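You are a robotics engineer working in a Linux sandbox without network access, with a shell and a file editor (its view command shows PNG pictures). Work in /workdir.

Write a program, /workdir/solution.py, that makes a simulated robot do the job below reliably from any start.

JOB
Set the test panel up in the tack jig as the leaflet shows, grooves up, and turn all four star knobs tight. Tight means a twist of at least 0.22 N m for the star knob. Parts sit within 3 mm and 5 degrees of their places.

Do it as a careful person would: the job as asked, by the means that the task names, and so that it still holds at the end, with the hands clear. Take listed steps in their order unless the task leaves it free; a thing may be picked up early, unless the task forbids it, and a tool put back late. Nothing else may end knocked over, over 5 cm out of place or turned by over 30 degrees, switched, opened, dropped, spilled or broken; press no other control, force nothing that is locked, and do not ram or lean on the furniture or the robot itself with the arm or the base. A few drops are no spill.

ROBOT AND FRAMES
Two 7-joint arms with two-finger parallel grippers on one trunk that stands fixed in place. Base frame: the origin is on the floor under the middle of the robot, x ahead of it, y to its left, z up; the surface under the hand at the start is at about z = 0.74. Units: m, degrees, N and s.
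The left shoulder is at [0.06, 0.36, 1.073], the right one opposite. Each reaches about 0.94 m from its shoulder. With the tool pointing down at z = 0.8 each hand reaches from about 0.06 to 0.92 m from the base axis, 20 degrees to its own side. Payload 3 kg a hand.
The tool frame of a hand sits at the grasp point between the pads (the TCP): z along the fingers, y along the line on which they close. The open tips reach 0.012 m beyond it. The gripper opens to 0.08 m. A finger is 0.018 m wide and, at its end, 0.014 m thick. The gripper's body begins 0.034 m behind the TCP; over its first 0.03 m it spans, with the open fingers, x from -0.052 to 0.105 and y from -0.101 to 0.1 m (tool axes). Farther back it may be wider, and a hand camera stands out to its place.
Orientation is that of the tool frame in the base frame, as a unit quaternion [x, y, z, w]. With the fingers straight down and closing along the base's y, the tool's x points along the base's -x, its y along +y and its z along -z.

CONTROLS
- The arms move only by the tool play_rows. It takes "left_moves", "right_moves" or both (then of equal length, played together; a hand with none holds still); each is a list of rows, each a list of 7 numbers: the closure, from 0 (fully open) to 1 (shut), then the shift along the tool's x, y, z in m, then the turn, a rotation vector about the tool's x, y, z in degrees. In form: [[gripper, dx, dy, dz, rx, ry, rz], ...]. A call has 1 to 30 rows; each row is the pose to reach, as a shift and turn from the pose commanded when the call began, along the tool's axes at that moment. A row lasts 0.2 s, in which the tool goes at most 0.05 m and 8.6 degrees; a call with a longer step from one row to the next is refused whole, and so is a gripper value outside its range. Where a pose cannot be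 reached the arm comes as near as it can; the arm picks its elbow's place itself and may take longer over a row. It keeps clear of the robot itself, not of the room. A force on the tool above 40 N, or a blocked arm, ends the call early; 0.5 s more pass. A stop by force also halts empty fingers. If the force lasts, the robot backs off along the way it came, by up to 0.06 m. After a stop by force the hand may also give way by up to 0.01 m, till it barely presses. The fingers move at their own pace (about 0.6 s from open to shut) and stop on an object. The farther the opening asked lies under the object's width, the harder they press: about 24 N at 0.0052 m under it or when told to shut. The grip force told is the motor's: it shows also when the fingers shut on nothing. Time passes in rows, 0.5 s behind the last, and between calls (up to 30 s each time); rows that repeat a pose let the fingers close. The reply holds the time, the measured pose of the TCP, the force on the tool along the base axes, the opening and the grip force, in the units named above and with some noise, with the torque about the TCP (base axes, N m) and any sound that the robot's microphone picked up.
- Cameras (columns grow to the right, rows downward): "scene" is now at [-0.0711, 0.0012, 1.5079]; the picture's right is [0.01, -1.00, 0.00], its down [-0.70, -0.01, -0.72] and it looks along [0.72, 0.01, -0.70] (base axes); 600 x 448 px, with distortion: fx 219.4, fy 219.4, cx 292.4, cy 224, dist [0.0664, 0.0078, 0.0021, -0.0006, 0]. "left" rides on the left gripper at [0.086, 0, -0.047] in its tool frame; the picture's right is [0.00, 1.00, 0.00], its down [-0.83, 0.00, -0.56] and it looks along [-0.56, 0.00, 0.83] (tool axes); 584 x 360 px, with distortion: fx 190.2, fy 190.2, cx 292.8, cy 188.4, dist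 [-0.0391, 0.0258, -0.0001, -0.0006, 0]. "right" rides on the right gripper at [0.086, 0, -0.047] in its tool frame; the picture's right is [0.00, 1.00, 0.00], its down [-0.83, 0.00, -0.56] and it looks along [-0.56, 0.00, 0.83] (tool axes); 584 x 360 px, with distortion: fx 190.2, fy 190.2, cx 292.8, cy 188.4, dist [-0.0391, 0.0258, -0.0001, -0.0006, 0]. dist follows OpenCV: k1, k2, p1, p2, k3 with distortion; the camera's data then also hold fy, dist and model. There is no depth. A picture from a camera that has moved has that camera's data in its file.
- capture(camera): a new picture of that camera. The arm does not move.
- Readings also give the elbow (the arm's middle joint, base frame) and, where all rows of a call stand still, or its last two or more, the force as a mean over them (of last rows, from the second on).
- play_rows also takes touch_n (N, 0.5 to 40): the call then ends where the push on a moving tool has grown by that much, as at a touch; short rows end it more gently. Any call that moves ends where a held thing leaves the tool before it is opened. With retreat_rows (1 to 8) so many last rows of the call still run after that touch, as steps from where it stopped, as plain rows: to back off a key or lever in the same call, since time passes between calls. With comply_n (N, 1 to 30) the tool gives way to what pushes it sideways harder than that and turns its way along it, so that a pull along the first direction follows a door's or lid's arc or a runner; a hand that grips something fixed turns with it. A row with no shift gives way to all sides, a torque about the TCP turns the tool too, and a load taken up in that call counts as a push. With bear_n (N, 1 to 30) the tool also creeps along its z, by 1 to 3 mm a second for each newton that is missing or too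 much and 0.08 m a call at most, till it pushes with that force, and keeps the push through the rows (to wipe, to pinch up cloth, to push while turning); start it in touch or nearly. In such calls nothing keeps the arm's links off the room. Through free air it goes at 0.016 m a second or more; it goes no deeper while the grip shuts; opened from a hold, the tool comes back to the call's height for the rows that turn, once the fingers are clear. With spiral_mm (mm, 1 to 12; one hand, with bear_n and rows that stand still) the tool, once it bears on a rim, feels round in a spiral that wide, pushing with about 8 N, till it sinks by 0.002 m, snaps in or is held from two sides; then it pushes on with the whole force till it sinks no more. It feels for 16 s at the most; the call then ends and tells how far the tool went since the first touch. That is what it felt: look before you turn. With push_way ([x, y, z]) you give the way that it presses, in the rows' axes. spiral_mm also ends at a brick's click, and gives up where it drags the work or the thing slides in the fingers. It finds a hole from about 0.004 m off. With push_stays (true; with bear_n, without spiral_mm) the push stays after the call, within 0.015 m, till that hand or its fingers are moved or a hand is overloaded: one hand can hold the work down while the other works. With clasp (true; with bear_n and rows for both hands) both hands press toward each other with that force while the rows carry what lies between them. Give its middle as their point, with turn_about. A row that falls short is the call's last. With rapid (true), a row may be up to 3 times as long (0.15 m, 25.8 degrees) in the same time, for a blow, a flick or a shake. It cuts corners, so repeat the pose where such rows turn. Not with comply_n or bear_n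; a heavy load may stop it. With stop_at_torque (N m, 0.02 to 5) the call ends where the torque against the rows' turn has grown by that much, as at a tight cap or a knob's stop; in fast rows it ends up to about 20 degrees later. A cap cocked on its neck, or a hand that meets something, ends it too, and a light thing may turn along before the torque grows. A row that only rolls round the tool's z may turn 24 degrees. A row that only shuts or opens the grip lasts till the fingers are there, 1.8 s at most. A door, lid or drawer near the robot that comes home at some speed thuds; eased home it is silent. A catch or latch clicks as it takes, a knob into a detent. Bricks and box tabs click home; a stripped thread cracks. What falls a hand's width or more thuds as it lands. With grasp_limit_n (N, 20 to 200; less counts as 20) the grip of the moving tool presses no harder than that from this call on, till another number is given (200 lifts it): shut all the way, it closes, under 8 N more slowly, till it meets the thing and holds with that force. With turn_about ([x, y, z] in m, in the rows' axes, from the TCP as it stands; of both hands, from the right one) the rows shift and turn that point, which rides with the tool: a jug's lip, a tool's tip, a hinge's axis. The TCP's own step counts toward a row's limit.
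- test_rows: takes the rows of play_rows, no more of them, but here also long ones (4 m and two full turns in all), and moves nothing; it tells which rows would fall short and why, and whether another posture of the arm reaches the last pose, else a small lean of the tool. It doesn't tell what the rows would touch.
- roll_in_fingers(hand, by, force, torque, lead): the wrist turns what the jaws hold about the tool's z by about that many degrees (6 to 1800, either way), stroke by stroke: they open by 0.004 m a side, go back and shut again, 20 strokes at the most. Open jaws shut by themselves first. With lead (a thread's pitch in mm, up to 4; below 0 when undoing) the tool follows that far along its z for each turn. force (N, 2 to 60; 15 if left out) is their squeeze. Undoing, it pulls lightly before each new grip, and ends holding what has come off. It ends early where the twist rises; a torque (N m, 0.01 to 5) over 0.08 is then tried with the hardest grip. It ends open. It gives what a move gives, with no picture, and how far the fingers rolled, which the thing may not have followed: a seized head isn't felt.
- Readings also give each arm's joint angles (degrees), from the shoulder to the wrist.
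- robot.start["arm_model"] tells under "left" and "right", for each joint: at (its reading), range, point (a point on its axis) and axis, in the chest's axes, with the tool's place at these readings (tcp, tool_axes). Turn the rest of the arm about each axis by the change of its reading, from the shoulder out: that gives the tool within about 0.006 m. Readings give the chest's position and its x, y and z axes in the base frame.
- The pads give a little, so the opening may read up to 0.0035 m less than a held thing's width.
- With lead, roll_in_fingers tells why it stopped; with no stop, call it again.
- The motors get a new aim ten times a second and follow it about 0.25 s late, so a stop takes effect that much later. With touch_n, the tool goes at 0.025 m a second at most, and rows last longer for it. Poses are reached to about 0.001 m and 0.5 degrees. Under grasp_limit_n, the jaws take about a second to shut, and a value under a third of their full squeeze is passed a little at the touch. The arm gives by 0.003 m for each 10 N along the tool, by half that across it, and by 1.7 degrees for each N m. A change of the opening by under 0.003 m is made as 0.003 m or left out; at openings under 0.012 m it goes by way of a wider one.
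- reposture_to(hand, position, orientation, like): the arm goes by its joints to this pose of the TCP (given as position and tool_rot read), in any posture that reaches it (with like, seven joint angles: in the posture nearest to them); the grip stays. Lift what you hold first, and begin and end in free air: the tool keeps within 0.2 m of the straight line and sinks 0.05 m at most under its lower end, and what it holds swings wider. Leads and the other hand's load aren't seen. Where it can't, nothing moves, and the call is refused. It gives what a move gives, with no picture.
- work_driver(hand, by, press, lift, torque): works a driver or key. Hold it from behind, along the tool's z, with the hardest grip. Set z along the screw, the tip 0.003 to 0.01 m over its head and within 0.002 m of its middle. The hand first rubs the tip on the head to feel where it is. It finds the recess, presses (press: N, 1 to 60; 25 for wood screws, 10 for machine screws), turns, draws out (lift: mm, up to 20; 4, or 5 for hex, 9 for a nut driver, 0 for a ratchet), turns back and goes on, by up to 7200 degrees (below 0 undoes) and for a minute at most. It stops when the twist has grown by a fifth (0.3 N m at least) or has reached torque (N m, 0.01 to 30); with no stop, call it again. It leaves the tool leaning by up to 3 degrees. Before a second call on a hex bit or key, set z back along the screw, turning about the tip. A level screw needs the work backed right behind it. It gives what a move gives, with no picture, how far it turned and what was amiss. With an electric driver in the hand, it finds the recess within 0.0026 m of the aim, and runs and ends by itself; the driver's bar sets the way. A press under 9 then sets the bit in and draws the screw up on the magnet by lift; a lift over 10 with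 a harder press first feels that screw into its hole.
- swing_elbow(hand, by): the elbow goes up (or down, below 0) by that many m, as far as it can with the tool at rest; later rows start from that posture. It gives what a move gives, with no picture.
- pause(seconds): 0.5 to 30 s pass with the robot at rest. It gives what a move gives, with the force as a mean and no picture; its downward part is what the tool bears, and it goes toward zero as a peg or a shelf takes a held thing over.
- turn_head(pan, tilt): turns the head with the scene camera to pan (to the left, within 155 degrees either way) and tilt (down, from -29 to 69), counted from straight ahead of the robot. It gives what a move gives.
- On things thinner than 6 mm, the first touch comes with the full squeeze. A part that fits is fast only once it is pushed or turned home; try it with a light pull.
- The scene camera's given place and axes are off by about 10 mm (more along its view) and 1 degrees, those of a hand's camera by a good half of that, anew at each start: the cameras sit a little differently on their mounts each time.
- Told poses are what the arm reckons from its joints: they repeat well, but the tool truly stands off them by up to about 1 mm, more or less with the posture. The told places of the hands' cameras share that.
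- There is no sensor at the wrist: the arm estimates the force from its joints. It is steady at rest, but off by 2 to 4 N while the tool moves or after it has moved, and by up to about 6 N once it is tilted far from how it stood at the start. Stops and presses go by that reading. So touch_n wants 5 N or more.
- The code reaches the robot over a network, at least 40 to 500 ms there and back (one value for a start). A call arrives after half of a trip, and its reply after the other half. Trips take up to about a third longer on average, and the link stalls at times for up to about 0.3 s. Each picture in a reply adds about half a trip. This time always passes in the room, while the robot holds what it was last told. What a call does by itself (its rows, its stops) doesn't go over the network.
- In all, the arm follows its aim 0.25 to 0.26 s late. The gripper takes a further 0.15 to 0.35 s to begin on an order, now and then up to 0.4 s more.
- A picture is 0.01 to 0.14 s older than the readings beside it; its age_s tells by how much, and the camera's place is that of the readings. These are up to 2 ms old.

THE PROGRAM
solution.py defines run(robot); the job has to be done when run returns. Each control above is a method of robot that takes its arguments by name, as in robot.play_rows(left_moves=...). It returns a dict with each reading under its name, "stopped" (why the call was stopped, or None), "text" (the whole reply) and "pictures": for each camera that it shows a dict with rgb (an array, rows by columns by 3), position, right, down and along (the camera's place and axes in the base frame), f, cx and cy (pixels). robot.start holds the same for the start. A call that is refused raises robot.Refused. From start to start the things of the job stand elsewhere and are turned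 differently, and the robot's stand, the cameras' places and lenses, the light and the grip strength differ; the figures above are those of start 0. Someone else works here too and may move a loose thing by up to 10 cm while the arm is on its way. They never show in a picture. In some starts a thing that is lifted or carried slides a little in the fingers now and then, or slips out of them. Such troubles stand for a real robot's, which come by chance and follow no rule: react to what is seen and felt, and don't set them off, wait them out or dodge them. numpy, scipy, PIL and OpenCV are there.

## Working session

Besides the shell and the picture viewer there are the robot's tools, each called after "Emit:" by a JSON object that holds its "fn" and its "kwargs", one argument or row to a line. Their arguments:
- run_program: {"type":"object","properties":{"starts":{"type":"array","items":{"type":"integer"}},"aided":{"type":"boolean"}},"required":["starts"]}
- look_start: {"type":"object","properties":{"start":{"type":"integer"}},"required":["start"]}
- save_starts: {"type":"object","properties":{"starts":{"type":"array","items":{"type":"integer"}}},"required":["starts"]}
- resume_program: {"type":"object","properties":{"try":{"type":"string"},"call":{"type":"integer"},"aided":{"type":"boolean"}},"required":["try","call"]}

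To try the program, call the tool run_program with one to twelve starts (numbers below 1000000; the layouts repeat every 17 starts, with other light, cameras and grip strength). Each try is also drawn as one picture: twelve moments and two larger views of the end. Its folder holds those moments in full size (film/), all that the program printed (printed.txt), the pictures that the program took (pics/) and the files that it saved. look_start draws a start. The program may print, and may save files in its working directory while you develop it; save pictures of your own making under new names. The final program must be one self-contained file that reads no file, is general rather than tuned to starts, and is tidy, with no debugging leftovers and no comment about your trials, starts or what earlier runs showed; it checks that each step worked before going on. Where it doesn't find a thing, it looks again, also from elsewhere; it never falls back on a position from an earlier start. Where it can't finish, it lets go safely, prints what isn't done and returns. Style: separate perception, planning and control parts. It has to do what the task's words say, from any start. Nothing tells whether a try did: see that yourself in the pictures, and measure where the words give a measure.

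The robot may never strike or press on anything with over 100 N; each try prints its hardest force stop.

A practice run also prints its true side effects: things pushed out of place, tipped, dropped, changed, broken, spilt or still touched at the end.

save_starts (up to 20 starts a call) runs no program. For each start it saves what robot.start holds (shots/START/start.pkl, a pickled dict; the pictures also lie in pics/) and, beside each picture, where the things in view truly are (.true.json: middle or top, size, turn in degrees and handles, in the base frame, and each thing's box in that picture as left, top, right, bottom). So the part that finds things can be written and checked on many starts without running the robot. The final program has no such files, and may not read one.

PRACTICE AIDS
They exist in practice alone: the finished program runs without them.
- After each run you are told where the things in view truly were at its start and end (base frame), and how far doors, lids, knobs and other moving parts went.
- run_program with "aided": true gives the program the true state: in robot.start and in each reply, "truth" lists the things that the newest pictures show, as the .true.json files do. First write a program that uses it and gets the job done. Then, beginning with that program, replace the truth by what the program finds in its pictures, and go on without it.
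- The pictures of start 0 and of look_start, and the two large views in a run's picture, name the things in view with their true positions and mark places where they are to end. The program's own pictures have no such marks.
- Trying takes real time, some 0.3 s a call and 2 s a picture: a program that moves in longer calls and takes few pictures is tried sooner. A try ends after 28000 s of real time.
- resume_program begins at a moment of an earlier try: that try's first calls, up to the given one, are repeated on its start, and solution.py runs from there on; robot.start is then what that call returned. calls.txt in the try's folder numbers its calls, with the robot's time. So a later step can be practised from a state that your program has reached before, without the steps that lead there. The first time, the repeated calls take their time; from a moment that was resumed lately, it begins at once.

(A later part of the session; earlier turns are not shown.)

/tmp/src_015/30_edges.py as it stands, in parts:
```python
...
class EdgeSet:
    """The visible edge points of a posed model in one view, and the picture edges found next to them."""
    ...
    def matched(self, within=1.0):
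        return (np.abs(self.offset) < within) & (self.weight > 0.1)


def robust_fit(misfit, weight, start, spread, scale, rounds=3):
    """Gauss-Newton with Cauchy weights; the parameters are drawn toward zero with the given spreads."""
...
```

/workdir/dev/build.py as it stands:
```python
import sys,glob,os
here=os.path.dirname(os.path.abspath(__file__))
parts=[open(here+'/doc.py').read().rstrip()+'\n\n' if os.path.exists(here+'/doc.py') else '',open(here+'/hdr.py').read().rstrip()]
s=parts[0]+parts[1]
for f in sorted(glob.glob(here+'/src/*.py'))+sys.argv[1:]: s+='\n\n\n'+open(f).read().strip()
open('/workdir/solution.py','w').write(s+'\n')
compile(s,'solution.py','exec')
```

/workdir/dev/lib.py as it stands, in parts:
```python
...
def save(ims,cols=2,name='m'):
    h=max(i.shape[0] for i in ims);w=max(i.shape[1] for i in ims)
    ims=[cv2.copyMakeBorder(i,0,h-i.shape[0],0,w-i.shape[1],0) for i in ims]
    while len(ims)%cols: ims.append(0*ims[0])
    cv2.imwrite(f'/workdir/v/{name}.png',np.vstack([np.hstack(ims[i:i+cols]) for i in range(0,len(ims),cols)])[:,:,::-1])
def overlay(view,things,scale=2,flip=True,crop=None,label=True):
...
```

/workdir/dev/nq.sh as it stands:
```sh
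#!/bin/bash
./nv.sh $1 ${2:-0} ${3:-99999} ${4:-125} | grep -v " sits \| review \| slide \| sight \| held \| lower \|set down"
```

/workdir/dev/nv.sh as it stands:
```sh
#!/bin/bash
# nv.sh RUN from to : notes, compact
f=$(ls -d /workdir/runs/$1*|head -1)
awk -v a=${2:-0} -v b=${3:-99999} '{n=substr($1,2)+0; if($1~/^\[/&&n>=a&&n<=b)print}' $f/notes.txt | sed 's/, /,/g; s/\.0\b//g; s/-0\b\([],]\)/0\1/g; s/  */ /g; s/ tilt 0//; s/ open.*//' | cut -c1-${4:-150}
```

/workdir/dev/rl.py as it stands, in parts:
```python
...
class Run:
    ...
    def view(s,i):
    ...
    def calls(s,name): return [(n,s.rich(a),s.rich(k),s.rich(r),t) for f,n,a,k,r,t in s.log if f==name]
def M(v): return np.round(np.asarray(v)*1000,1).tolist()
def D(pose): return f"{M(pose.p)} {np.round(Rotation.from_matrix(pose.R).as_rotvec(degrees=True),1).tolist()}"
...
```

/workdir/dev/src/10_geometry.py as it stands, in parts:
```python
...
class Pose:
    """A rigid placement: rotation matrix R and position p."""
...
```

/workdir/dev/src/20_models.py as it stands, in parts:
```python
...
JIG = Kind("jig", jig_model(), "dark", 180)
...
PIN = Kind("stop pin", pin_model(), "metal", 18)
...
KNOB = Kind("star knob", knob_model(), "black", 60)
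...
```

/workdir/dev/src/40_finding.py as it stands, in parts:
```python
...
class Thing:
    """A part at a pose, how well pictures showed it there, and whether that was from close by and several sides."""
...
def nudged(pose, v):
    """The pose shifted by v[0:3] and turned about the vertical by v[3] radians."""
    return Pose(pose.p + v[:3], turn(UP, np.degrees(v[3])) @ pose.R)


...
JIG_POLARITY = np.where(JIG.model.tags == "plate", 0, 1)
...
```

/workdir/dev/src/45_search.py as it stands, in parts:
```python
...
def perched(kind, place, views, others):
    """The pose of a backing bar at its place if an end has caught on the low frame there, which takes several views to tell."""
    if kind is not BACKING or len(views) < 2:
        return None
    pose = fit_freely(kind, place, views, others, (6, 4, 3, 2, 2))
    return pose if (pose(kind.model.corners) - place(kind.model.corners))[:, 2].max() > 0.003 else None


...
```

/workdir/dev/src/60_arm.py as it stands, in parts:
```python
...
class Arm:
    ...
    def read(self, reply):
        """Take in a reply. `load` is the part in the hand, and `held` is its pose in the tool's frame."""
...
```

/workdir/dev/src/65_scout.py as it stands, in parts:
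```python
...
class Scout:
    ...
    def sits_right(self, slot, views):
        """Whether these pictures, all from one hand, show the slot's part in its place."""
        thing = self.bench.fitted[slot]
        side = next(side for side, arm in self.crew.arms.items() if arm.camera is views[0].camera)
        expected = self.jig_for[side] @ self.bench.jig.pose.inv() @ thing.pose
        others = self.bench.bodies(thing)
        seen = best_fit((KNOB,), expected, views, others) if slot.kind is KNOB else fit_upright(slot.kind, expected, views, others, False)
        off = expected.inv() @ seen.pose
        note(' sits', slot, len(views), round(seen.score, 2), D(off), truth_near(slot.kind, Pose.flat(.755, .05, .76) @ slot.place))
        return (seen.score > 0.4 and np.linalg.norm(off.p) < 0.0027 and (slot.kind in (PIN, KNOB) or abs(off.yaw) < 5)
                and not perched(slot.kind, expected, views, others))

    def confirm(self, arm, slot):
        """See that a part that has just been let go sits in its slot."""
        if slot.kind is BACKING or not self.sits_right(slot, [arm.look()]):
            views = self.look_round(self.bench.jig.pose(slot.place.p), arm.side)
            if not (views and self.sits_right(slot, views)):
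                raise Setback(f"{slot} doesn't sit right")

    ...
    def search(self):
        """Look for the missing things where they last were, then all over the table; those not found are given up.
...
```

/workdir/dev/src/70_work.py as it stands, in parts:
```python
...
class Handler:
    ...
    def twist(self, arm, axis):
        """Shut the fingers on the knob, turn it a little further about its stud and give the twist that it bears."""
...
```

```bash
cd /workdir/dev; ./nv.sh 032_start53 138 187 140 | grep -v "lower\|^\S* slide"; ./nq.sh 032_start53 254 470 135 | cut -c1-135
```

```text
[142] held [0,0,0] [0,0,0] true [-0.4,0,0.5] yaw 0.7 tilt 1
[143] set down 0.1
[145] FIT the near left run-off tab left 0 [0.6,0,35.4] lean 10 t=344
[148] sight 0.77 [0.6,0,0] [0,0,0.6] true [-0.4,-0.4,-0.3] yaw 0.2
[154] DROP run-off tab [733,145.6,807.9] 0.03
[154] SHORT regripped [-0.5,0.5,0.1] 0
[156] held [-1.5,0,8.4] [0,0,0] true [13.6,1,0.8] yaw 11.1
[159] firm [1.1,-0.2,4.4] [-0.3 3.2 1. ]
[160] spiral [-1.8,-0.4,3.4] [-1.2 1.9 7.3] 
[162] held [0,0,0] [0,0,0] true [15.7,0.6,1.4] yaw 4.8 tilt 6
[165] firm [0.3,-0.7,3.5] [-1.1 2.4 -0.8]
[166] spiral [-2.4,-1.8,2.7] [-1.2 3.8 8.4] 
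[168] held [0,0,0] [0,0,0] true [15.2,0.6,1.8] yaw 2.5 tilt 4
[171] firm [1.6,-0.9,3.3] [-0.2 0.1 10.4]
[172] spiral [-1.4,-2.1,3.2] [ 0.7 -1.2 8.3] 
[174] held [0,0,0] [0,0,0] true [13.1,0.4,1.1] yaw 1.9
[177] firm [-0.1,0.7,2.9] [-3.3 3. 12.8]
[178] spiral [-3.4,-0.6,2.7] [-0.6 1. 8.3] 
[180] held [0,0,0] [0,0,0] true [13.4,0.4,1.6] yaw 1.1
[183] firm [0.3,-0.3,3] [-0.8 2.2 0.6]
[184] spiral [-0.6,1.2,2.3] [-2.3 -2.1 9.3] 
[187] sits the near left run-off tab 1 0.41 [2.6,0.1,0] [0,0,3.1] true [14,2,4.5] yaw 3
[187] FIT the far right run-off tab right 0.1 [0.6,0,35.4] lean 10 t=491
[254] search run-off tab [824.7,50.5,759.8] at [694.1,-28,842.6] 19 0.16 true [38.9,-17,-64.6] yaw -46.4
[263] closer run-off tab [694.1,-28,842.6] at [704,-40,812] 91 -0.07 true [29,-5,-34] yaw 15
[273] search run-off tab [624.7,49.8,759.8] at [807.1,166.2,852] 78 0.28 true [-30.1,-21.2,-74] yaw 2.4
[281] closer run-off tab [807.1,166.2,852] at [830.3,161.6,842.4] 170 -0.04 true [-53.3,-16.6,-64.4] yaw 5.3
[289] search run-off tab [823.9,280.5,759.8] at [983.9,205.2,789.4] 94 0 true [-206.9,-60.2,-11.4] yaw -22.1
[297] search run-off tab [623.9,279.8,759.8] at [522.1,350.9,762.8] 122 0 true [219.9,-211.9,20.2] yaw -39.1
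[305] search run-off tab [823.2,490.5,759.8] at [747,329.2,776.8] 127 0.09 true [30,-184.2,1.2] yaw 37.5
[313] closer run-off tab [747,329.2,776.8] at [724.5,291.7,781.8] 87 -0.1 true [17.5,-152.7,1.2] yaw -33.8
[322] search run-off tab [825.5,-199.5,759.8] at [690.3,-71.7,825.5] 90 0.25 true [42.7,26.7,-47.5] yaw 74.1
[330] closer run-off tab [690.3,-71.7,825.5] at [707.3,-38.4,839.7] 89 -0.02 true [25.7,-6.6,-61.7] yaw -84.6
[339] search run-off tab [623.2,489.8,759.8] at [518.5,414,758.7] 115 0 true [223.5,-275,24.3] yaw 3
[349] search run-off tab [625.5,-200.2,759.8] at [522.7,-288.6,761] 123 0 true [210.3,243.6,17] yaw 40.4
[357] search run-off tab [826.3,-429.5,759.8] at [771.7,-625.5,760.8] 141 0 true [5.3,579.5,17.2] yaw 63.3
[365] search run-off tab [626.3,-430.2,759.8] at [573.5,-628.7,758.4] 142 0 true [159.5,583.7,19.6] yaw 75.4
[365] MOVE middle plank left 0.9 [774,218.5,784] tilt 24>0 lean -14>10 w 54 to [613.8,319.8,739.8] t=979
[374] SETBACK the middle plank slipped out of the fingers
[382] search middle plank [773.7,218.4,804.7] at [778.2,223.3,782.8] 23 0.4 true [0.8,-0.3,-0.8] yaw -0.5 tilt 23
[382] MOVE middle plank left 0.9 [778.2,223.3,782.8] tilt 23>0 lean -13>10 w 54 to [613.8,319.8,739.8] t=1027
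[393] NO MOVE the near left run-off tab t=1059
[402] search run-off tab [754.7,50.2,778.3] at [741,137.9,783.3] 0 0.28 true [1,0.1,-0.3] yaw -0.1
[410] closer run-off tab [741,137.9,783.3] at [741,137.9,783.3] 0 0.32 true [1,0.1,-0.3] yaw -0.1
[410] FIT the near left run-off tab left 0 [0.6,0,35.4] lean 10 t=1104
[424] FIT the middle plank left 0.1 [0,0.8,15.9] lean 10 t=1134
[439] FIT the near sill plank left 0 [14,0.6,37.4] lean 10 t=1166
[455] DRAG sill plank [930.3,276.7,739.8] [-109.4,28.7,0] lean 35 t=1196
[462] dragged 0.72 [-4.4,0.5,0] [0,0,0.2]
[462] FIT the far sill plank left 1.7 [14,1,38] lean 16 t=1214
```

```bash
cd /workdir/dev; python - <<'EOF'
p='src/65_scout.py'; s=open(p).read()
old=s[s.index("        return (seen.score > 0.4 and np.linalg.norm(off.p) < 0.0027"):s.index("    def confirm(")]
new='''        least_score, most_off = (0.4, 0.0027) if len(views) > 1 else (0.45 if slot.kind is PIN else 0.55, 0.0023)
        return (seen.score > least_score and np.linalg.norm(off.p) < most_off and (slot.kind in (PIN, KNOB) or abs(off.yaw) < 5)
                and not perched(slot.kind, expected, views, others))

'''
s=s.replace(old,new)
s=s.replace('"""See that a part that has just been let go sits in its slot."""','"""See that a part that has just been let go sits in its slot: from here if that leaves no doubt, else from all round."""')
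open(p,'w').write(s)
EOF
sed -i 's/^SEED=1/SEED=2/' x_stress.py; python build.py x_dev.py x_stress.py; cp -r src old/src_035
```

```text
(no output)
```

Emit:
{"fn": "run_program", "kwargs": {
  "starts": [57,58,59,60,61],
  "aided": true
}}

```text
start 57: the program ran to its end; ended at 84 s after 35 calls; force stops 0; side effects: none; picture: runs/035_start57/film.png
truly, at the start (base frame, m): stop pin middle [0.73, -0.201, 0.77], turned -89.0 degrees; stop pin middle [0.731, -0.253, 0.77], turned -89.0 degrees; stop pin middle [0.732, -0.305, 0.77], turned -89.0 degrees; stop pin middle [0.732, -0.357, 0.77], turned -89.0 degrees; backing bar middle [0.578, 0.357, 0.747], turned -99.0 degrees; sill plank middle [0.894, 0.337, 0.759], turned -87.0 degrees; clamp bar middle [0.813, -0.282, 0.746], turned -86.0 degrees; backing bar middle [0.643, 0.375, 0.747], turned -95.0 degrees; sill plank middle [0.7, 0.336, 0.759], turned 89.0 degrees; clamp bar middle [0.917, -0.218, 0.746], turned -76.0 degrees; middle plank middle [0.801, 0.37, 0.751], turned -105.0 degrees; run-off tab middle [0.575, -0.058, 0.758], turned -93.0 degrees; run-off tab middle [0.736, -0.144, 0.758], turned -86.0 degrees; run-off tab middle [0.591, -0.203, 0.758], turned -97.0 degrees; run-off tab middle [0.578, -0.382, 0.758], turned -103.0 degrees; star knob middle [0.593, -0.114, 0.753], turned -5.0 degrees
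truly, at the end (base frame, m): stop pin middle [0.73, -0.201, 0.77], turned -89.0 degrees; stop pin middle [0.731, -0.253, 0.77], turned -89.0 degrees; stop pin middle [0.732, -0.305, 0.77], turned -89.0 degrees; stop pin middle [0.732, -0.357, 0.77], turned -89.0 degrees; backing bar middle [0.578, 0.357, 0.747], turned -99.0 degrees; sill plank middle [0.894, 0.337, 0.759], turned -87.0 degrees; clamp bar middle [0.813, -0.282, 0.746], turned -86.0 degrees; backing bar middle [0.643, 0.375, 0.747], turned -95.0 degrees; sill plank middle [0.7, 0.336, 0.759], turned 89.0 degrees; clamp bar middle [0.917, -0.218, 0.746], turned -76.0 degrees; middle plank middle [0.801, 0.37, 0.751], turned -105.0 degrees; run-off tab middle [0.575, -0.058, 0.758], turned -93.0 degrees; run-off tab middle [0.736, -0.144, 0.758], turned -86.0 degrees; run-off tab middle [0.591, -0.203, 0.758], turned -97.0 degrees; run-off tab middle [0.578, -0.382, 0.758], turned -103.0 degrees; star knob middle [0.593, -0.114, 0.753], turned -5.0 degrees
Giving up: the right camera's pictures of the jig don't agree
Not done: the far backing bar isn't fitted; the near backing bar isn't fitted; the far left run-off tab isn't fitted; the near left run-off tab isn't fitted; the far right run-off tab isn't fitted; the near right run-off tab isn't fitted; the middle plank isn't fitted; the near sill plank isn't fitted; the far sill plank isn't fitted; the far left stop pin isn't fitted; the near left stop pin isn't fitted; the far right stop pin isn't fitted; the near right stop pin isn't fitted; the far clamp bar isn't fitted; the near clamp bar isn't fitted; the far left star knob isn't fitted; the near left star knob isn't fitted; the far right star knob isn't fitted; the near right star knob isn't fitted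; the far left star knob isn't tight; the near left star knob isn't tight; the far right star knob isn't tight; the near right star knob isn't tight

start 58: the program ran to its end; ended at 2192 s after 798 calls; force stops 0; side effects: tj pin2 on the floor; picture: runs/035_start58/film.png
truly, at the start (base frame, m): stop pin middle [0.743, -0.161, 0.77], turned -85.0 degrees; stop pin middle [0.748, -0.213, 0.77], turned -85.0 degrees; stop pin middle [0.753, -0.265, 0.77], turned -85.0 degrees; stop pin middle [0.758, -0.317, 0.77], turned -85.0 degrees; backing bar middle [0.586, 0.31, 0.747], turned -96.0 degrees; sill plank middle [0.921, 0.27, 0.759], turned -86.0 degrees; clamp bar middle [0.829, -0.267, 0.746], turned -91.0 degrees; backing bar middle [0.642, 0.316, 0.747], turned -95.0 degrees; sill plank middle [0.711, 0.339, 0.759], turned 86.0 degrees; clamp bar middle [0.89, -0.145, 0.746], turned -95.0 degrees; middle plank middle [0.806, 0.362, 0.751], turned -99.0 degrees; run-off tab middle [0.576, -0.145, 0.758], turned -114.0 degrees; run-off tab middle [0.624, -0.218, 0.758], turned -95.0 degrees; run-off tab middle [0.577, -0.278, 0.758], turned -55.0 degrees; run-off tab middle [0.583, -0.375, 0.758], turned -87.0 degrees; star knob middle [0.594, -0.047, 0.753], turned -28.0 degrees
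truly, at the end (base frame, m): stop pin middle [0.671, 0.1, 0.768], turned 42.0 degrees; stop pin middle [0.839, 0.0, 0.768], turned 102.0 degrees; sill plank middle [0.803, 0.049, 0.794], turned -90.0 degrees; clamp bar middle [0.829, -0.267, 0.746], turned -91.0 degrees; sill plank middle [0.708, 0.05, 0.794], turned 90.0 degrees; clamp bar middle [0.89, -0.145, 0.746], turned -95.0 degrees; middle plank middle [0.755, 0.05, 0.786], turned -90.0 degrees; run-off tab middle [0.777, 0.146, 0.778], turned 90.0 degrees; run-off tab middle [0.733, 0.146, 0.778], turned 90.0 degrees; run-off tab middle [0.777, -0.046, 0.778], turned 90.0 degrees; run-off tab middle [0.733, -0.045, 0.778], turned -90.0 degrees; star knob middle [0.594, -0.047, 0.753], turned -28.0 degrees; star knob middle [0.691, 0.313, 0.753], turned 56.0 degrees; star knob middle [0.642, -0.277, 0.753], turned -1.0 degrees; star knob middle [0.729, -0.381, 0.753], turned 30.0 degrees; pin holder middle [0.751, -0.239, 0.751], turned -85.0 degrees
Setback: the sill plank slipped out of the fingers
Setback: the stop pin slipped out of the fingers
Setback: the stop pin slipped out of the fingers
Setback: the stop pin slipped out of the fingers
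Setback: the stop pin slipped out of the fingers
Not found: stop pin
Not found: stop pin
Not found: stop pin
Giving up: the near right stop pin couldn't be fitted
Not done: the near right stop pin isn't fitted; the far clamp bar isn't fitted; the near clamp bar isn't fitted; the far left star knob isn't fitted; the near left star knob isn't fitted; the far right star knob isn't fitted; the near right star knob isn't fitted; the far left star knob isn't tight; the near left star knob isn't tight; the far right star knob isn't tight; the near right star knob isn't tight

start 59: the program ran to its end; ended at 3226 s after 1046 calls; force stops 0; side effects: tj pin0 on the floor; picture: runs/035_start59/film.png
truly, at the start (base frame, m): stop pin middle [0.76, -0.2, 0.77], turned -94.0 degrees; stop pin middle [0.756, -0.252, 0.77], turned -94.0 degrees; stop pin middle [0.753, -0.304, 0.77], turned -94.0 degrees; stop pin middle [0.75, -0.356, 0.77], turned -94.0 degrees; backing bar middle [0.56, 0.3, 0.747], turned -92.0 degrees; sill plank middle [0.925, 0.267, 0.759], turned -90.0 degrees; clamp bar middle [0.817, -0.24, 0.746], turned -90.0 degrees; backing bar middle [0.617, 0.292, 0.747], turned -86.0 degrees; sill plank middle [0.687, 0.365, 0.759], turned 84.0 degrees; clamp bar middle [0.915, -0.234, 0.746], turned -81.0 degrees; middle plank middle [0.815, 0.376, 0.751], turned -99.0 degrees; run-off tab middle [0.59, -0.038, 0.758], turned -92.0 degrees; run-off tab middle [0.585, -0.24, 0.758], turned -58.0 degrees; run-off tab middle [0.61, -0.294, 0.758], turned -91.0 degrees; run-off tab middle [0.616, -0.41, 0.758], turned -80.0 degrees; star knob middle [0.64, -0.153, 0.753], turned 15.0 degrees
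truly, at the end (base frame, m): stop pin middle [0.84, 0.0, 0.768], turned 68.0 degrees; stop pin middle [0.671, 0.1, 0.768], turned 42.0 degrees; sill plank middle [0.802, 0.051, 0.794], turned -90.0 degrees; clamp bar middle [0.817, -0.24, 0.746], turned -90.0 degrees; sill plank middle [0.707, 0.05, 0.794], turned 90.0 degrees; clamp bar middle [0.915, -0.234, 0.746], turned -81.0 degrees; middle plank middle [0.755, 0.05, 0.786], turned -90.0 degrees; run-off tab middle [0.777, 0.146, 0.778], turned 90.0 degrees; run-off tab middle [0.733, 0.146, 0.778], turned -90.0 degrees; run-off tab middle [0.733, -0.046, 0.778], turned -90.0 degrees; run-off tab middle [0.777, -0.046, 0.778], turned 90.0 degrees; star knob middle [0.64, -0.153, 0.753], turned 15.0 degrees; star knob middle [0.651, -0.228, 0.753], turned 18.0 degrees; star knob middle [0.678, -0.306, 0.753], turned -10.0 degrees; star knob middle [0.671, -0.381, 0.753], turned -2.0 degrees; pin holder middle [0.755, -0.28, 0.751], turned -93.0 degrees
Setback: the near left run-off tab doesn't go in
Setback: the sill plank slipped out of the fingers
Setback: the sill plank slipped out of the fingers
Setback: the stop pin slipped out of the fingers
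Not found: stop pin
Setback: the stop pin slipped out of the fingers
Setback: the stop pin slipped out of the fingers
Not found: stop pin
Not found: stop pin
Not found: stop pin
Giving up: the near right stop pin couldn't be fitted
Not done: the near right stop pin isn't fitted; the far clamp bar isn't fitted; the near clamp bar isn't fitted; the far left star knob isn't fitted; the near left star knob isn't fitted; the far right star knob isn't fitted; the near right star knob isn't fitted; the far left star knob isn't tight; the near left star knob isn't tight; the far right star knob isn't tight; the near right star knob isn't tight

start 60: the program ran to its end; ended at 5758 s after 1810 calls; force stops 0; side effects: none; picture: runs/035_start60/film.png
truly, at the start (base frame, m): stop pin middle [0.739, -0.194, 0.77], turned -81.0 degrees; stop pin middle [0.747, -0.245, 0.77], turned -81.0 degrees; stop pin middle [0.754, -0.297, 0.77], turned -81.0 degrees; stop pin middle [0.762, -0.348, 0.77], turned -81.0 degrees; backing bar middle [0.557, 0.351, 0.747], turned -89.0 degrees; sill plank middle [0.898, 0.295, 0.759], turned -104.0 degrees; clamp bar middle [0.835, -0.262, 0.746], turned -90.0 degrees; backing bar middle [0.612, 0.297, 0.747], turned -91.0 degrees; sill plank middle [0.702, 0.368, 0.759], turned 97.0 degrees; clamp bar middle [0.912, -0.148, 0.746], turned -100.0 degrees; middle plank middle [0.794, 0.308, 0.751], turned -89.0 degrees; run-off tab middle [0.617, -0.15, 0.758], turned -93.0 degrees; run-off tab middle [0.567, -0.173, 0.758], turned -72.0 degrees; run-off tab middle [0.574, -0.286, 0.758], turned -62.0 degrees; run-off tab middle [0.607, -0.4, 0.758], turned -68.0 degrees; star knob middle [0.678, -0.166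, 0.753], turned 6.0 degrees
truly, at the end (base frame, m): stop pin middle [0.739, -0.194, 0.77], turned -81.0 degrees; stop pin middle [0.747, -0.245, 0.77], turned -81.0 degrees; stop pin middle [0.754, -0.297, 0.77], turned -81.0 degrees; stop pin middle [0.762, -0.348, 0.77], turned -81.0 degrees; sill plank middle [0.898, 0.295, 0.759], turned -104.0 degrees; clamp bar middle [0.835, -0.262, 0.746], turned -90.0 degrees; sill plank middle [0.713, 0.051, 0.794], turned 90.0 degrees; clamp bar middle [0.912, -0.148, 0.746], turned -100.0 degrees; middle plank middle [0.763, 0.05, 0.783], turned -90.0 degrees; run-off tab middle [0.733, -0.046, 0.778], turned -90.0 degrees; run-off tab middle [0.777, 0.146, 0.778], turned -90.0 degrees; run-off tab middle [0.733, 0.146, 0.778], turned 90.0 degrees; run-off tab middle [0.777, -0.046, 0.778], turned -90.0 degrees; star knob middle [0.678, -0.166, 0.753], turned 6.0 degrees; star knob middle [0.662, -0.227, 0.753], turned -19.0 degrees; star knob middle [0.6, -0.311, 0.753], turned -72.0 degrees
Setback: the run-off tab slipped out of the fingers
Setback: the run-off tab slipped out of the fingers
Setback: the run-off tab slipped out of the fingers
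Setback: the run-off tab slipped out of the fingers
Setback: the run-off tab slipped out of the fingers
Setback: the sill plank slipped out of the fingers
Setback: the grip missed the sill plank
Setback: the fingers didn't get down beside the sill plank
Setback: the fingers didn't get down beside the sill plank
Not found: sill plank
Setback: the fingers didn't get down beside the middle plank
Not found: backing bar
Setback: the fingers didn't get down beside the middle plank
Setback: the fingers didn't get down beside the middle plank
Not found: middle plank
Not found: backing bar
Not found: backing bar
Setback: the fingers didn't get down beside the backing bar
Not found: backing bar
Not found: backing bar
Not found: backing bar
Not found: backing bar
Giving up: the far backing bar couldn't be fitted
Not done: the far backing bar isn't fitted; the near backing bar isn't fitted; the middle plank isn't fitted; the near sill plank isn't fitted; the far sill plank isn't fitted; the far left stop pin isn't fitted; the near left stop pin isn't fitted; the far right stop pin isn't fitted; the near right stop pin isn't fitted; the far clamp bar isn't fitted; the near clamp bar isn't fitted; the far left star knob isn't fitted; the near left star knob isn't fitted; the far right star knob isn't fitted; the near right star knob isn't fitted; the far left star knob isn't tight; the near left star knob isn't tight; the far right star knob isn't tight; the near right star knob isn't tight

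start 61: the program ran to its end; ended at 2229 s after 702 calls; force stops 0; side effects: none; picture: runs/035_start61/film.png
truly, at the start (base frame, m): stop pin middle [0.771, -0.146, 0.77], turned -94.0 degrees; stop pin middle [0.767, -0.197, 0.77], turned -94.0 degrees; stop pin middle [0.763, -0.249, 0.77], turned -94.0 degrees; stop pin middle [0.759, -0.301, 0.77], turned -94.0 degrees; backing bar middle [0.58, 0.323, 0.747], turned -100.0 degrees; sill plank middle [0.898, 0.308, 0.759], turned -84.0 degrees; clamp bar middle [0.821, -0.275, 0.746], turned -90.0 degrees; backing bar middle [0.646, 0.388, 0.747], turned -93.0 degrees; sill plank middle [0.712, 0.319, 0.759], turned 86.0 degrees; clamp bar middle [0.91, -0.193, 0.746], turned -86.0 degrees; middle plank middle [0.801, 0.306, 0.751], turned -80.0 degrees; run-off tab middle [0.583, -0.062, 0.758], turned -121.0 degrees; run-off tab middle [0.621, -0.225, 0.758], turned -78.0 degrees; run-off tab middle [0.595, -0.28, 0.758], turned -93.0 degrees; run-off tab middle [0.616, -0.365, 0.758], turned -55.0 degrees; star knob middle [0.657, -0.155, 0.753], turned -29.0 degrees
truly, at the end (base frame, m): stop pin middle [0.839, 0.1, 0.768], turned -114.0 degrees; stop pin middle [0.671, 0.1, 0.768], turned 31.0 degrees; stop pin middle [0.671, 0.0, 0.768], turned -92.0 degrees; stop pin middle [0.84, 0.0, 0.768], turned 23.0 degrees; sill plank middle [0.802, 0.05, 0.794], turned -90.0 degrees; clamp bar middle [0.817, 0.05, 0.819], turned -90.0 degrees; sill plank middle [0.707, 0.049, 0.794], turned 90.0 degrees; clamp bar middle [0.694, 0.05, 0.819], turned -90.0 degrees; middle plank middle [0.754, 0.049, 0.786], turned -90.0 degrees; run-off tab middle [0.777, 0.146,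 0.778], turned 90.0 degrees; run-off tab middle [0.733, 0.145, 0.778], turned 90.0 degrees; run-off tab middle [0.733, -0.046, 0.778], turned -90.0 degrees; run-off tab middle [0.777, -0.046, 0.778], turned 90.0 degrees; star knob middle [0.816, 0.15, 0.839], turned -1.0 degrees; star knob middle [0.693, 0.15, 0.839], turned -2.0 degrees; star knob middle [0.693, -0.05, 0.839], turned 179.0 degrees
Setback: the run-off tab slipped out of the fingers
Setback: the run-off tab slipped out of the fingers
Setback: the stop pin slipped out of the fingers
Setback: the clamp bar slipped out of the fingers
Setback: the star knob slipped out of the fingers
Setback: the star knob slipped out of the fingers
Setback: the star knob slipped out of the fingers
Setback: the star knob slipped out of the fingers
The panel is set up and all four knobs are tight.
```

```bash
cd /workdir/dev; cat > t_cal2.py <<'EOF'
from rl import *
import sys
r=Run(sys.argv[1]); ims=[]
for n,a,k,res,t in r.calls('calibrate'):
    views,rough=a; print(n,len(views),D(rough),res and D(res))
    views[0].camera.error=np.zeros(6); camera=views[0].camera; x=np.zeros(10); jig=rough
    for reach in (12, 12, 9, 7, 5, 4, 3, 2, 2):
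        sets = [EdgeSet(view, JIG.model, nudged(jig, x), choose=jig_edges).search(reach, JIG_POLARITY) for view in views]
        def misfit(v): return np.concatenate([e.misfit(nudged(jig, v), e.view.told @ Pose.twist(v[4:])) for e in sets])
        x, _ = robust_fit(misfit, np.concatenate([e.weight for e in sets]), x, [0.05, 0.05, 0.01, 0.2] + [0.01] * 3 + [0.02] * 3, max(reach / 4, 0.5))
        camera.error = x[4:]
    print(D(nudged(jig,x)),M(x[4:7]),np.degrees(x[7:]).round(2),[round(e.matched().mean(),2) for e in sets],[round((e.weight>.1).mean(),2) for e in sets])
    ims=[overlay(v,[Thing(JIG,nudged(jig,x))],1,label=False) for v in views[:4]]
save(ims,2)
EOF
python t_cal2.py 035_start57
```

```text
13 4 [745.0, 42.5, 760.0] [0.0, 0.0, 0.0] [755.5, 49.8, 760.7] [0.0, 0.0, -0.1]
[755.5, 49.8, 760.7] [0.0, 0.0, -0.1] [-1.6, 1.6, 13.1] [ 0.09  0.83 -0.26] [np.float64(0.99), np.float64(1.0), np.float64(1.0), np.float64(1.0)] [np.float64(1.0), np.float64(1.0), np.float64(1.0), np.float64(1.0)]
28 4 [745.0, 42.5, 760.0] [0.0, 0.0, 0.0] None
[743.1, 38.7, 749.8] [0.0, 0.0, 1.6] [-8.9, -10.2, 4.4] [-0.37  1.21 -0.78] [np.float64(0.98), np.float64(0.59), np.float64(0.33), np.float64(0.14)] [np.float64(0.99), np.float64(0.81), np.float64(0.37), np.float64(0.23)]
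34 7 [745.0, 42.5, 760.0] [0.0, 0.0, 0.0] None
[743.7, 45.6, 750.0] [0.0, 0.0, 0.1] [1.9, -10.0, 4.3] [-0.46  0.22  0.34] [np.float64(0.98), np.float64(0.59), np.float64(0.05), np.float64(0.12), np.float64(0.24), np.float64(0.05), np.float64(0.59)] [np.float64(0.99), np.float64(0.91), np.float64(0.17), np.float64(0.23), np.float64(0.36), np.float64(0.09), np.float64(0.61)]
```

View /workdir/v/m.png

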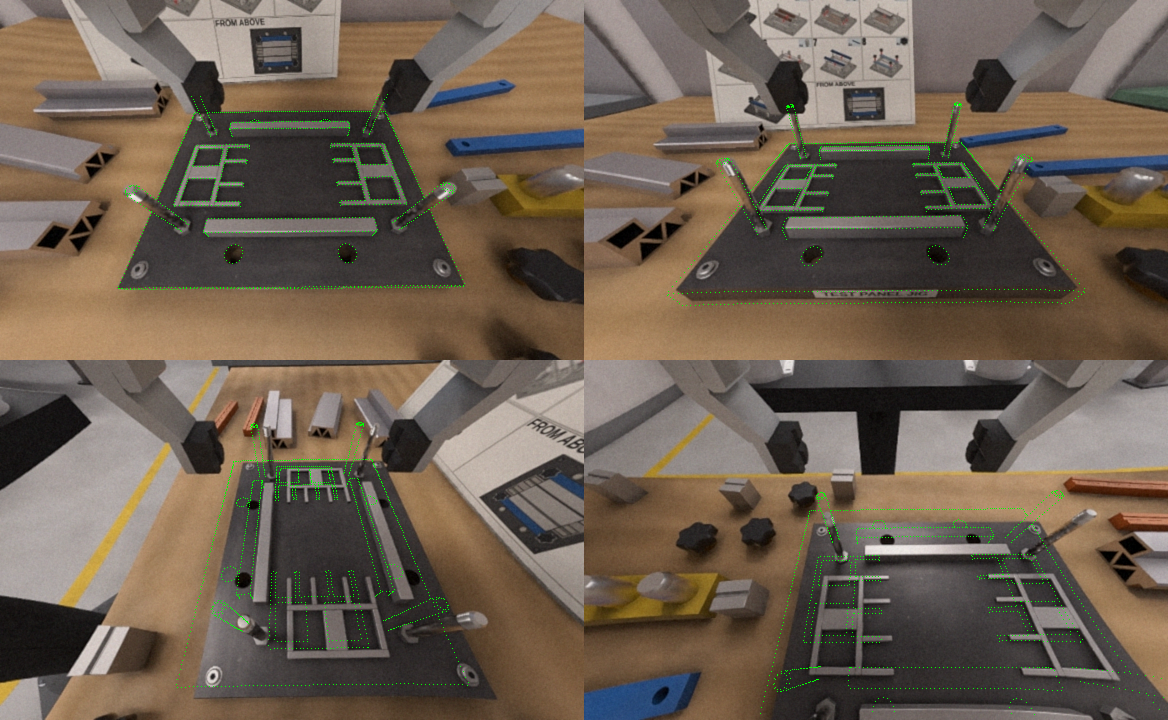

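```bash
cd /workdir/dev; python build.py x_dev.py; wc -l src/*.py; cat src/40_finding.py
```

```text
   254 src/10_geometry.py
   149 src/20_models.py
   203 src/30_edges.py
   257 src/40_finding.py
   276 src/45_search.py
    69 src/47_held.py
   101 src/50_reach.py
   260 src/52_plan.py
   381 src/54_bench.py
   186 src/60_arm.py
   175 src/65_scout.py
   370 src/70_work.py
  2681 total
# ======================================================================
# Perception: finding the jig and the parts
# ======================================================================

@dataclass(eq=False)
class Thing:
    """A part at a pose, how well pictures showed it there, and whether that was from close by and several sides."""
    kind: Kind
    pose: Pose
    score: float = 0.0
    sure: bool = False

    @property
    def body(self):
        return self.kind.model, self.pose

    @property
    def centre(self):
        return self.pose(self.kind.middle)

    @property
    def is_upright(self):
        return self.pose.tilt < 3

    def distance_to(self, pose):
        """How far the part would have to move at any point to be at this pose, or at one that looks the same."""
        corners = self.kind.model.corners
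        return min(np.linalg.norm((self.pose @ symmetry)(corners) - pose(corners), axis=1).max() for symmetry in self.kind.symmetries)


class TopView:
    """Several pictures laid over each other as one map of a level plane."""

    CELL = 0.0025

    def __init__(self, views, low, high):
        self.views = views
        xs, ys = (np.arange(low[k], high[k], self.CELL) for k in (0, 1))
        self.cells = np.stack(np.meshgrid(xs, ys, indexing="ij"), -1)

    def layer(self, colour, z):
        """The share of this colour in each cell at height z; near and steep views count most, unseen cells are 0.4."""
        points = np.dstack([self.cells, np.full(self.cells.shape[:2], z)]).astype(np.float32)
        total, weight = 0.4e-4, 1e-4
        for view in self.views:
            way = view.pose.p - points
            fineness = ramp(way[..., 2] / np.linalg.norm(way, axis=-1) ** 3, 1.5, 40)
            share, clear = np.moveaxis(view.sample(view.project(points), np.dstack([view.colours[colour], view.clear])), -1, 0)
            total, weight = total + fineness * clear * share, weight + fineness * clear
        return (total / weight).astype(np.float32)

    def table_outline(self, z):
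        """The convex outline of the table top."""
        mask = cv2.morphologyEx((self.layer("table", z) > 0.6).astype(np.uint8), cv2.MORPH_OPEN, np.ones((7, 7)))
        _, labels, stats, _ = cv2.connectedComponentsWithStats(mask)
        large = np.isin(labels, 1 + np.flatnonzero(stats[1:, 4] > 0.2 * stats[1:, 4].max()))
        return cv2.convexHull(self.cells[large].astype(np.float32))

    def within(self, pose, half):
        return (np.abs((self.cells - pose.p[:2]) @ pose.R[:2, :2]) < half).all(-1)

    def rectangles(self, colour, z, half, yaws, count, taken=(), least=0.3):
        """The best level poses for a rectangle of this colour and half size, clear of the taken things."""
        share = self.layer(colour, z)
        for thing in taken:
            share[self.within(thing.pose, thing.kind.half + 0.002)] = 0
        reach = int((np.hypot(*half) + 0.012) / self.CELL)
        grid = np.stack(np.meshgrid(*[np.arange(-reach, reach + 1) * self.CELL] * 2, indexing="ij"), -1)
        best, best_yaw = np.full(share.shape, -1.0), np.zeros(share.shape)
        for yaw in yaws:
            beyond = (np.abs(grid @ turn(UP, yaw)[:2, :2]) - half).max(-1)
            inside, ring = ramp(beyond, 0.001, -0.001), ramp(np.abs(beyond - 0.006), 0.005, 0.003)
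            score = cv2.filter2D(share, -1, (inside / inside.sum() - ring / ring.sum()).astype(np.float32))
            best_yaw[score > best] = yaw
            best = np.maximum(best, score)
        found = []
        while len(found) < count and best.max() > least:
            cell = np.unravel_index(best.argmax(), best.shape)
            found.append(Pose.flat(*self.cells[cell], z, best_yaw[cell]))
            best[self.within(found[-1], np.array(half) * 1.4 + 0.004)] = -1
        return found


def nudged(pose, v):
    """The pose shifted by v[0:3] and turned about the vertical by v[3] radians."""
    return Pose(pose.p + v[:3], turn(UP, np.degrees(v[3])) @ pose.R)


def jig_edges(model, facing_upper, facing_lower):
    fittings = np.isin(model.tags, ("frame", "rail", "hole"))
    return (model.upper[:, 2] > 0.99) & (fittings | ((model.tags == "plate") & (facing_lower < 0)))


JIG_POLARITY = np.where(JIG.model.tags == "plate", 0, 1)


def find_jig(views, table_z):
    """The rough pose of the jig: the dark rectangle of its plate."""
    z = table_z + PLATE_THICKNESS
    top = TopView(views, (0.35, -0.5), (1.1, 0.5))
    found = top.rectangles(JIG.colour, z, (0.110, 0.140), np.arange(-45, 46, 3), 1, least=0.35)
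    return found[0] if found else None


def calibrate(views, jig):
    """Fit the jig's pose and the camera's mounting error to pictures from several sides; None if they don't agree."""
    camera, x = views[0].camera, np.zeros(10)
    for reach in (12, 12, 9, 7, 5, 4, 3, 2, 2):
        sets = [EdgeSet(view, JIG.model, nudged(jig, x), choose=jig_edges).search(reach, JIG_POLARITY) for view in views]

        def misfit(v):
            return np.concatenate([e.misfit(nudged(jig, v), e.view.told @ Pose.twist(v[4:])) for e in sets])

        spread = [0.05, 0.05, 0.01, 0.2] + [0.01] * 3 + [0.02] * 3
        x, _ = robust_fit(misfit, np.concatenate([e.weight for e in sets]), x, spread, max(reach / 4, 0.5))
        camera.error = x[4:]
    return nudged(jig, x) if np.concatenate([e.matched() for e in sets]).mean() > 0.8 else None


def top_edges(model, facing_upper, facing_lower):
    return model.upper[:, 2] > 0.6


def telling_edges(kind, pose, view, others):
    """Bright metal mirrors the table in its sides, so only its top shows well; other parts show by their outline."""
    if kind.colour == "metal":
        return EdgeSet(view, kind.model, pose, others, top_edges)
    return EdgeSet(view, kind.model, pose, others, rim_only=True)


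def fit_upright(kind, pose, views, others=(), by_colour=True):
    """Slide and turn an upright part till its edges meet those in the pictures, at first perhaps by its colour."""
    x = np.zeros(4)
    views = [v for v in views if v.frames(pose(kind.model.cloud)).mean() > 0.3]
    for reach in ((9, 5, 3, 2) if by_colour else (6, 4, 3, 2)) if views else ():
        sets = [telling_edges(kind, nudged(pose, x), view, others) for view in views]
        sets = [e.search_colour(reach, kind.colour) if by_colour and reach > 3 else e.search(reach) for e in sets]
        x, _ = robust_fit(lambda v: np.concatenate([e.misfit(nudged(pose, v)) for e in sets]),
                          np.concatenate([e.weight for e in sets]), x, (0.01, 0.01, 1e-5, 0.2), max(reach / 4, 0.5), 2)
    pose = nudged(pose, x)
    return Thing(kind, pose, likeness(kind, pose, views, others))


def top_points(kind, pose):
    points, normals = kind.model.skin
    ups = normals @ pose.R[2]
    return pose(points[ups > ups.max() - 0.2])


def likeness(kind, pose, views, others=()):
    """From 0 to 1: how well the pictures show this part at this pose, by its colour and its edges."""
    tops = top_points(kind, pose)
    fills, edges = [], []
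    for view in views:
        seen = view.shows(tops, [(kind.model, pose), *others])
        if seen.mean() > 0.25:
            fills.append(view.sample(view.project(tops[seen]), view.colours[kind.colour]))
            e = telling_edges(kind, pose, view, others).search(2.5, floor=3.0)
            edges.append(e.weight * np.exp(-0.5 * (e.offset / 0.9) ** 2))
    if not edges or not len(np.concatenate(edges)):
        return 0.0
    return float(ramp(np.concatenate(fills).mean(), 0.2, 0.8) * np.concatenate(edges).mean())


def refit(kind, pose, views, others):
    """An upright part that should be about at this pose, as the pictures show it."""
    return max((fit_upright(kind, pose, views, others, by_colour) for by_colour in (True, False)), key=lambda fit: fit.score)


def is_in_sight(thing, views, others):
    """Whether at least two pictures show most of the thing's top from close by."""
    tops = top_points(thing.kind, thing.pose)
    return sum((view.shows(tops, [thing.body, *others]) & (np.linalg.norm(tops - view.pose.p, axis=1) < 0.3)).mean() > 0.6
               for view in views) >= 2


def is_gone(thing, view, others):
    """Whether the picture plainly shows bare table where the thing should be."""
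    tops = top_points(thing.kind, thing.pose)
    seen = view.shows(tops, [thing.body, *others]) & (np.linalg.norm(tops - view.pose.p, axis=1) < 0.35)
    return seen.mean() > 0.5 and view.sample(view.project(tops[seen]), view.colours["table"]).mean() > 0.45


def guesses(kind, top, table_z, count, taken):
    """Rough poses at which the map shows something like this part's top."""
    half, height, foot = kind.half, kind.height, table_z
    yaws = np.arange(0, 180, 3 if kind.is_long else 15)
    if kind in (MIDDLE, SILL):
        half, height = (0.024, 0.080), 0.027
    elif kind is KNOB:
        half, yaws = (0.015, 0.015), (0,)
    elif kind is PIN:
        half, yaws, foot = (0.009, 0.009), (0,), table_z + RACK_FLOOR
    return [pose.raised(-height) for pose in top.rectangles(kind.colour, foot + height, half, yaws, count, taken, 0.2)]


def best_fit(kinds, guess, views, others):
    """The likeliest part near a rough pose, among these kinds and the turns that look alike from afar."""
    fits = []
    for kind in kinds:
        plank = kind in (MIDDLE, SILL)
        for angle, step in itertools.product({SILL: (0, 180), TAB: (0, 90), KNOB: (0, 20, 40)}.get(kind, (0,)),
                                             (-0.006, 0, 0.006) if plank else (0,)):
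            fits.append(fit_upright(kind, guess @ Pose.flat(step, 0, 0, angle), views, others, by_colour=not plank))
    return max(fits, key=lambda thing: thing.score)


def overlap(a, b):
    return (a.kind.model.distance(a.pose.inv()(b.pose(b.kind.model.cloud))) < -0.003).any()


def stands_alone(thing, views, known):
    """From 0 to 1: whether there is table top round the part, and its looks aren't just those of a known thing."""
    (a, b), steps = thing.kind.half + 0.010, np.linspace(-1, 1, 12)
    ring = thing.pose([point for t in steps for s in SIGNS for point in ((s * a, t * b, 0), (t * a, s * b, 0))])
    tops = top_points(thing.kind, thing.pose)[::3]
    grey = [other.body for other in known if other.kind.colour in ("metal", "black", "dark")]
    around, fresh = [], []
    for view in views:
        spots = ring[view.shows(ring, [thing.body, *(other.body for other in known)])]
        around += list(view.sample(view.project(spots), view.colours["table"] + view.colours["yellow"]))
        behind = view.ground(view.project(tops), thing.pose.p[2])
        if view.shows(tops).mean() > 0.5:
            fresh.append(view.shows(behind, grey).mean())
    return float(ramp(np.mean(around or [1]), 0.3, 0.6) * ramp(max(fresh, default=0), 0.2, 0.6))


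def find_parts(top, table_z, wanted, known=(), least=0.35):
    """Upright parts on the table: up to wanted[kind] of each kind, apart from the known things."""
    found = []
    for group in ((CLAMP, BACKING), (MIDDLE, SILL), (KNOB, TAB, PIN), (RACK,)):
        taken, fits = [*known, *found], []
        others = [thing.body for thing in taken]
        for kinds in [group] if SILL in group else [(kind,) for kind in group]:
            count = sum(wanted.get(kind, 0) for kind in kinds)
            apart = [thing for thing in taken if {thing.kind, kinds[0]} != {PIN, RACK}]
            for guess in guesses(kinds[0], top, table_z, count + 5, apart) if count else ():
                near = sorted(top.views, key=lambda view: np.linalg.norm(view.pose.p - guess.p))[:4]
                if stands_alone(Thing(kinds[0], guess), near, apart) > 0.2:
                    fits.append(best_fit(kinds, guess, near, others))
                    fits[-1].score *= stands_alone(fits[-1], near, apart)
        for thing in sorted(fits, key=lambda thing: -thing.score):
            room = sum(other.kind is thing.kind for other in found) < wanted.get(thing.kind, 0)
            clash = any(overlap(other, thing) for other in (*known, *found) if {thing.kind, other.kind} != {PIN, RACK})
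            if room and thing.score > least and not clash:
                found.append(thing)
    return found


def fit_jig(jig, view, others):
    """The jig's pose as this one picture shows it, which takes out the arm's own error at this place."""
    x = np.zeros(4)
    for reach in (5, 3, 2):
        edges = EdgeSet(view, JIG.model, nudged(jig, x), others, jig_edges).search(reach, JIG_POLARITY)
        x, _ = robust_fit(lambda v: edges.misfit(nudged(jig, v)), 0.3 * edges.weight, x,
                          (0.001, 0.001, 0.0003, 0.01), max(reach / 4, 0.5), 2)
    return nudged(jig, x)
```

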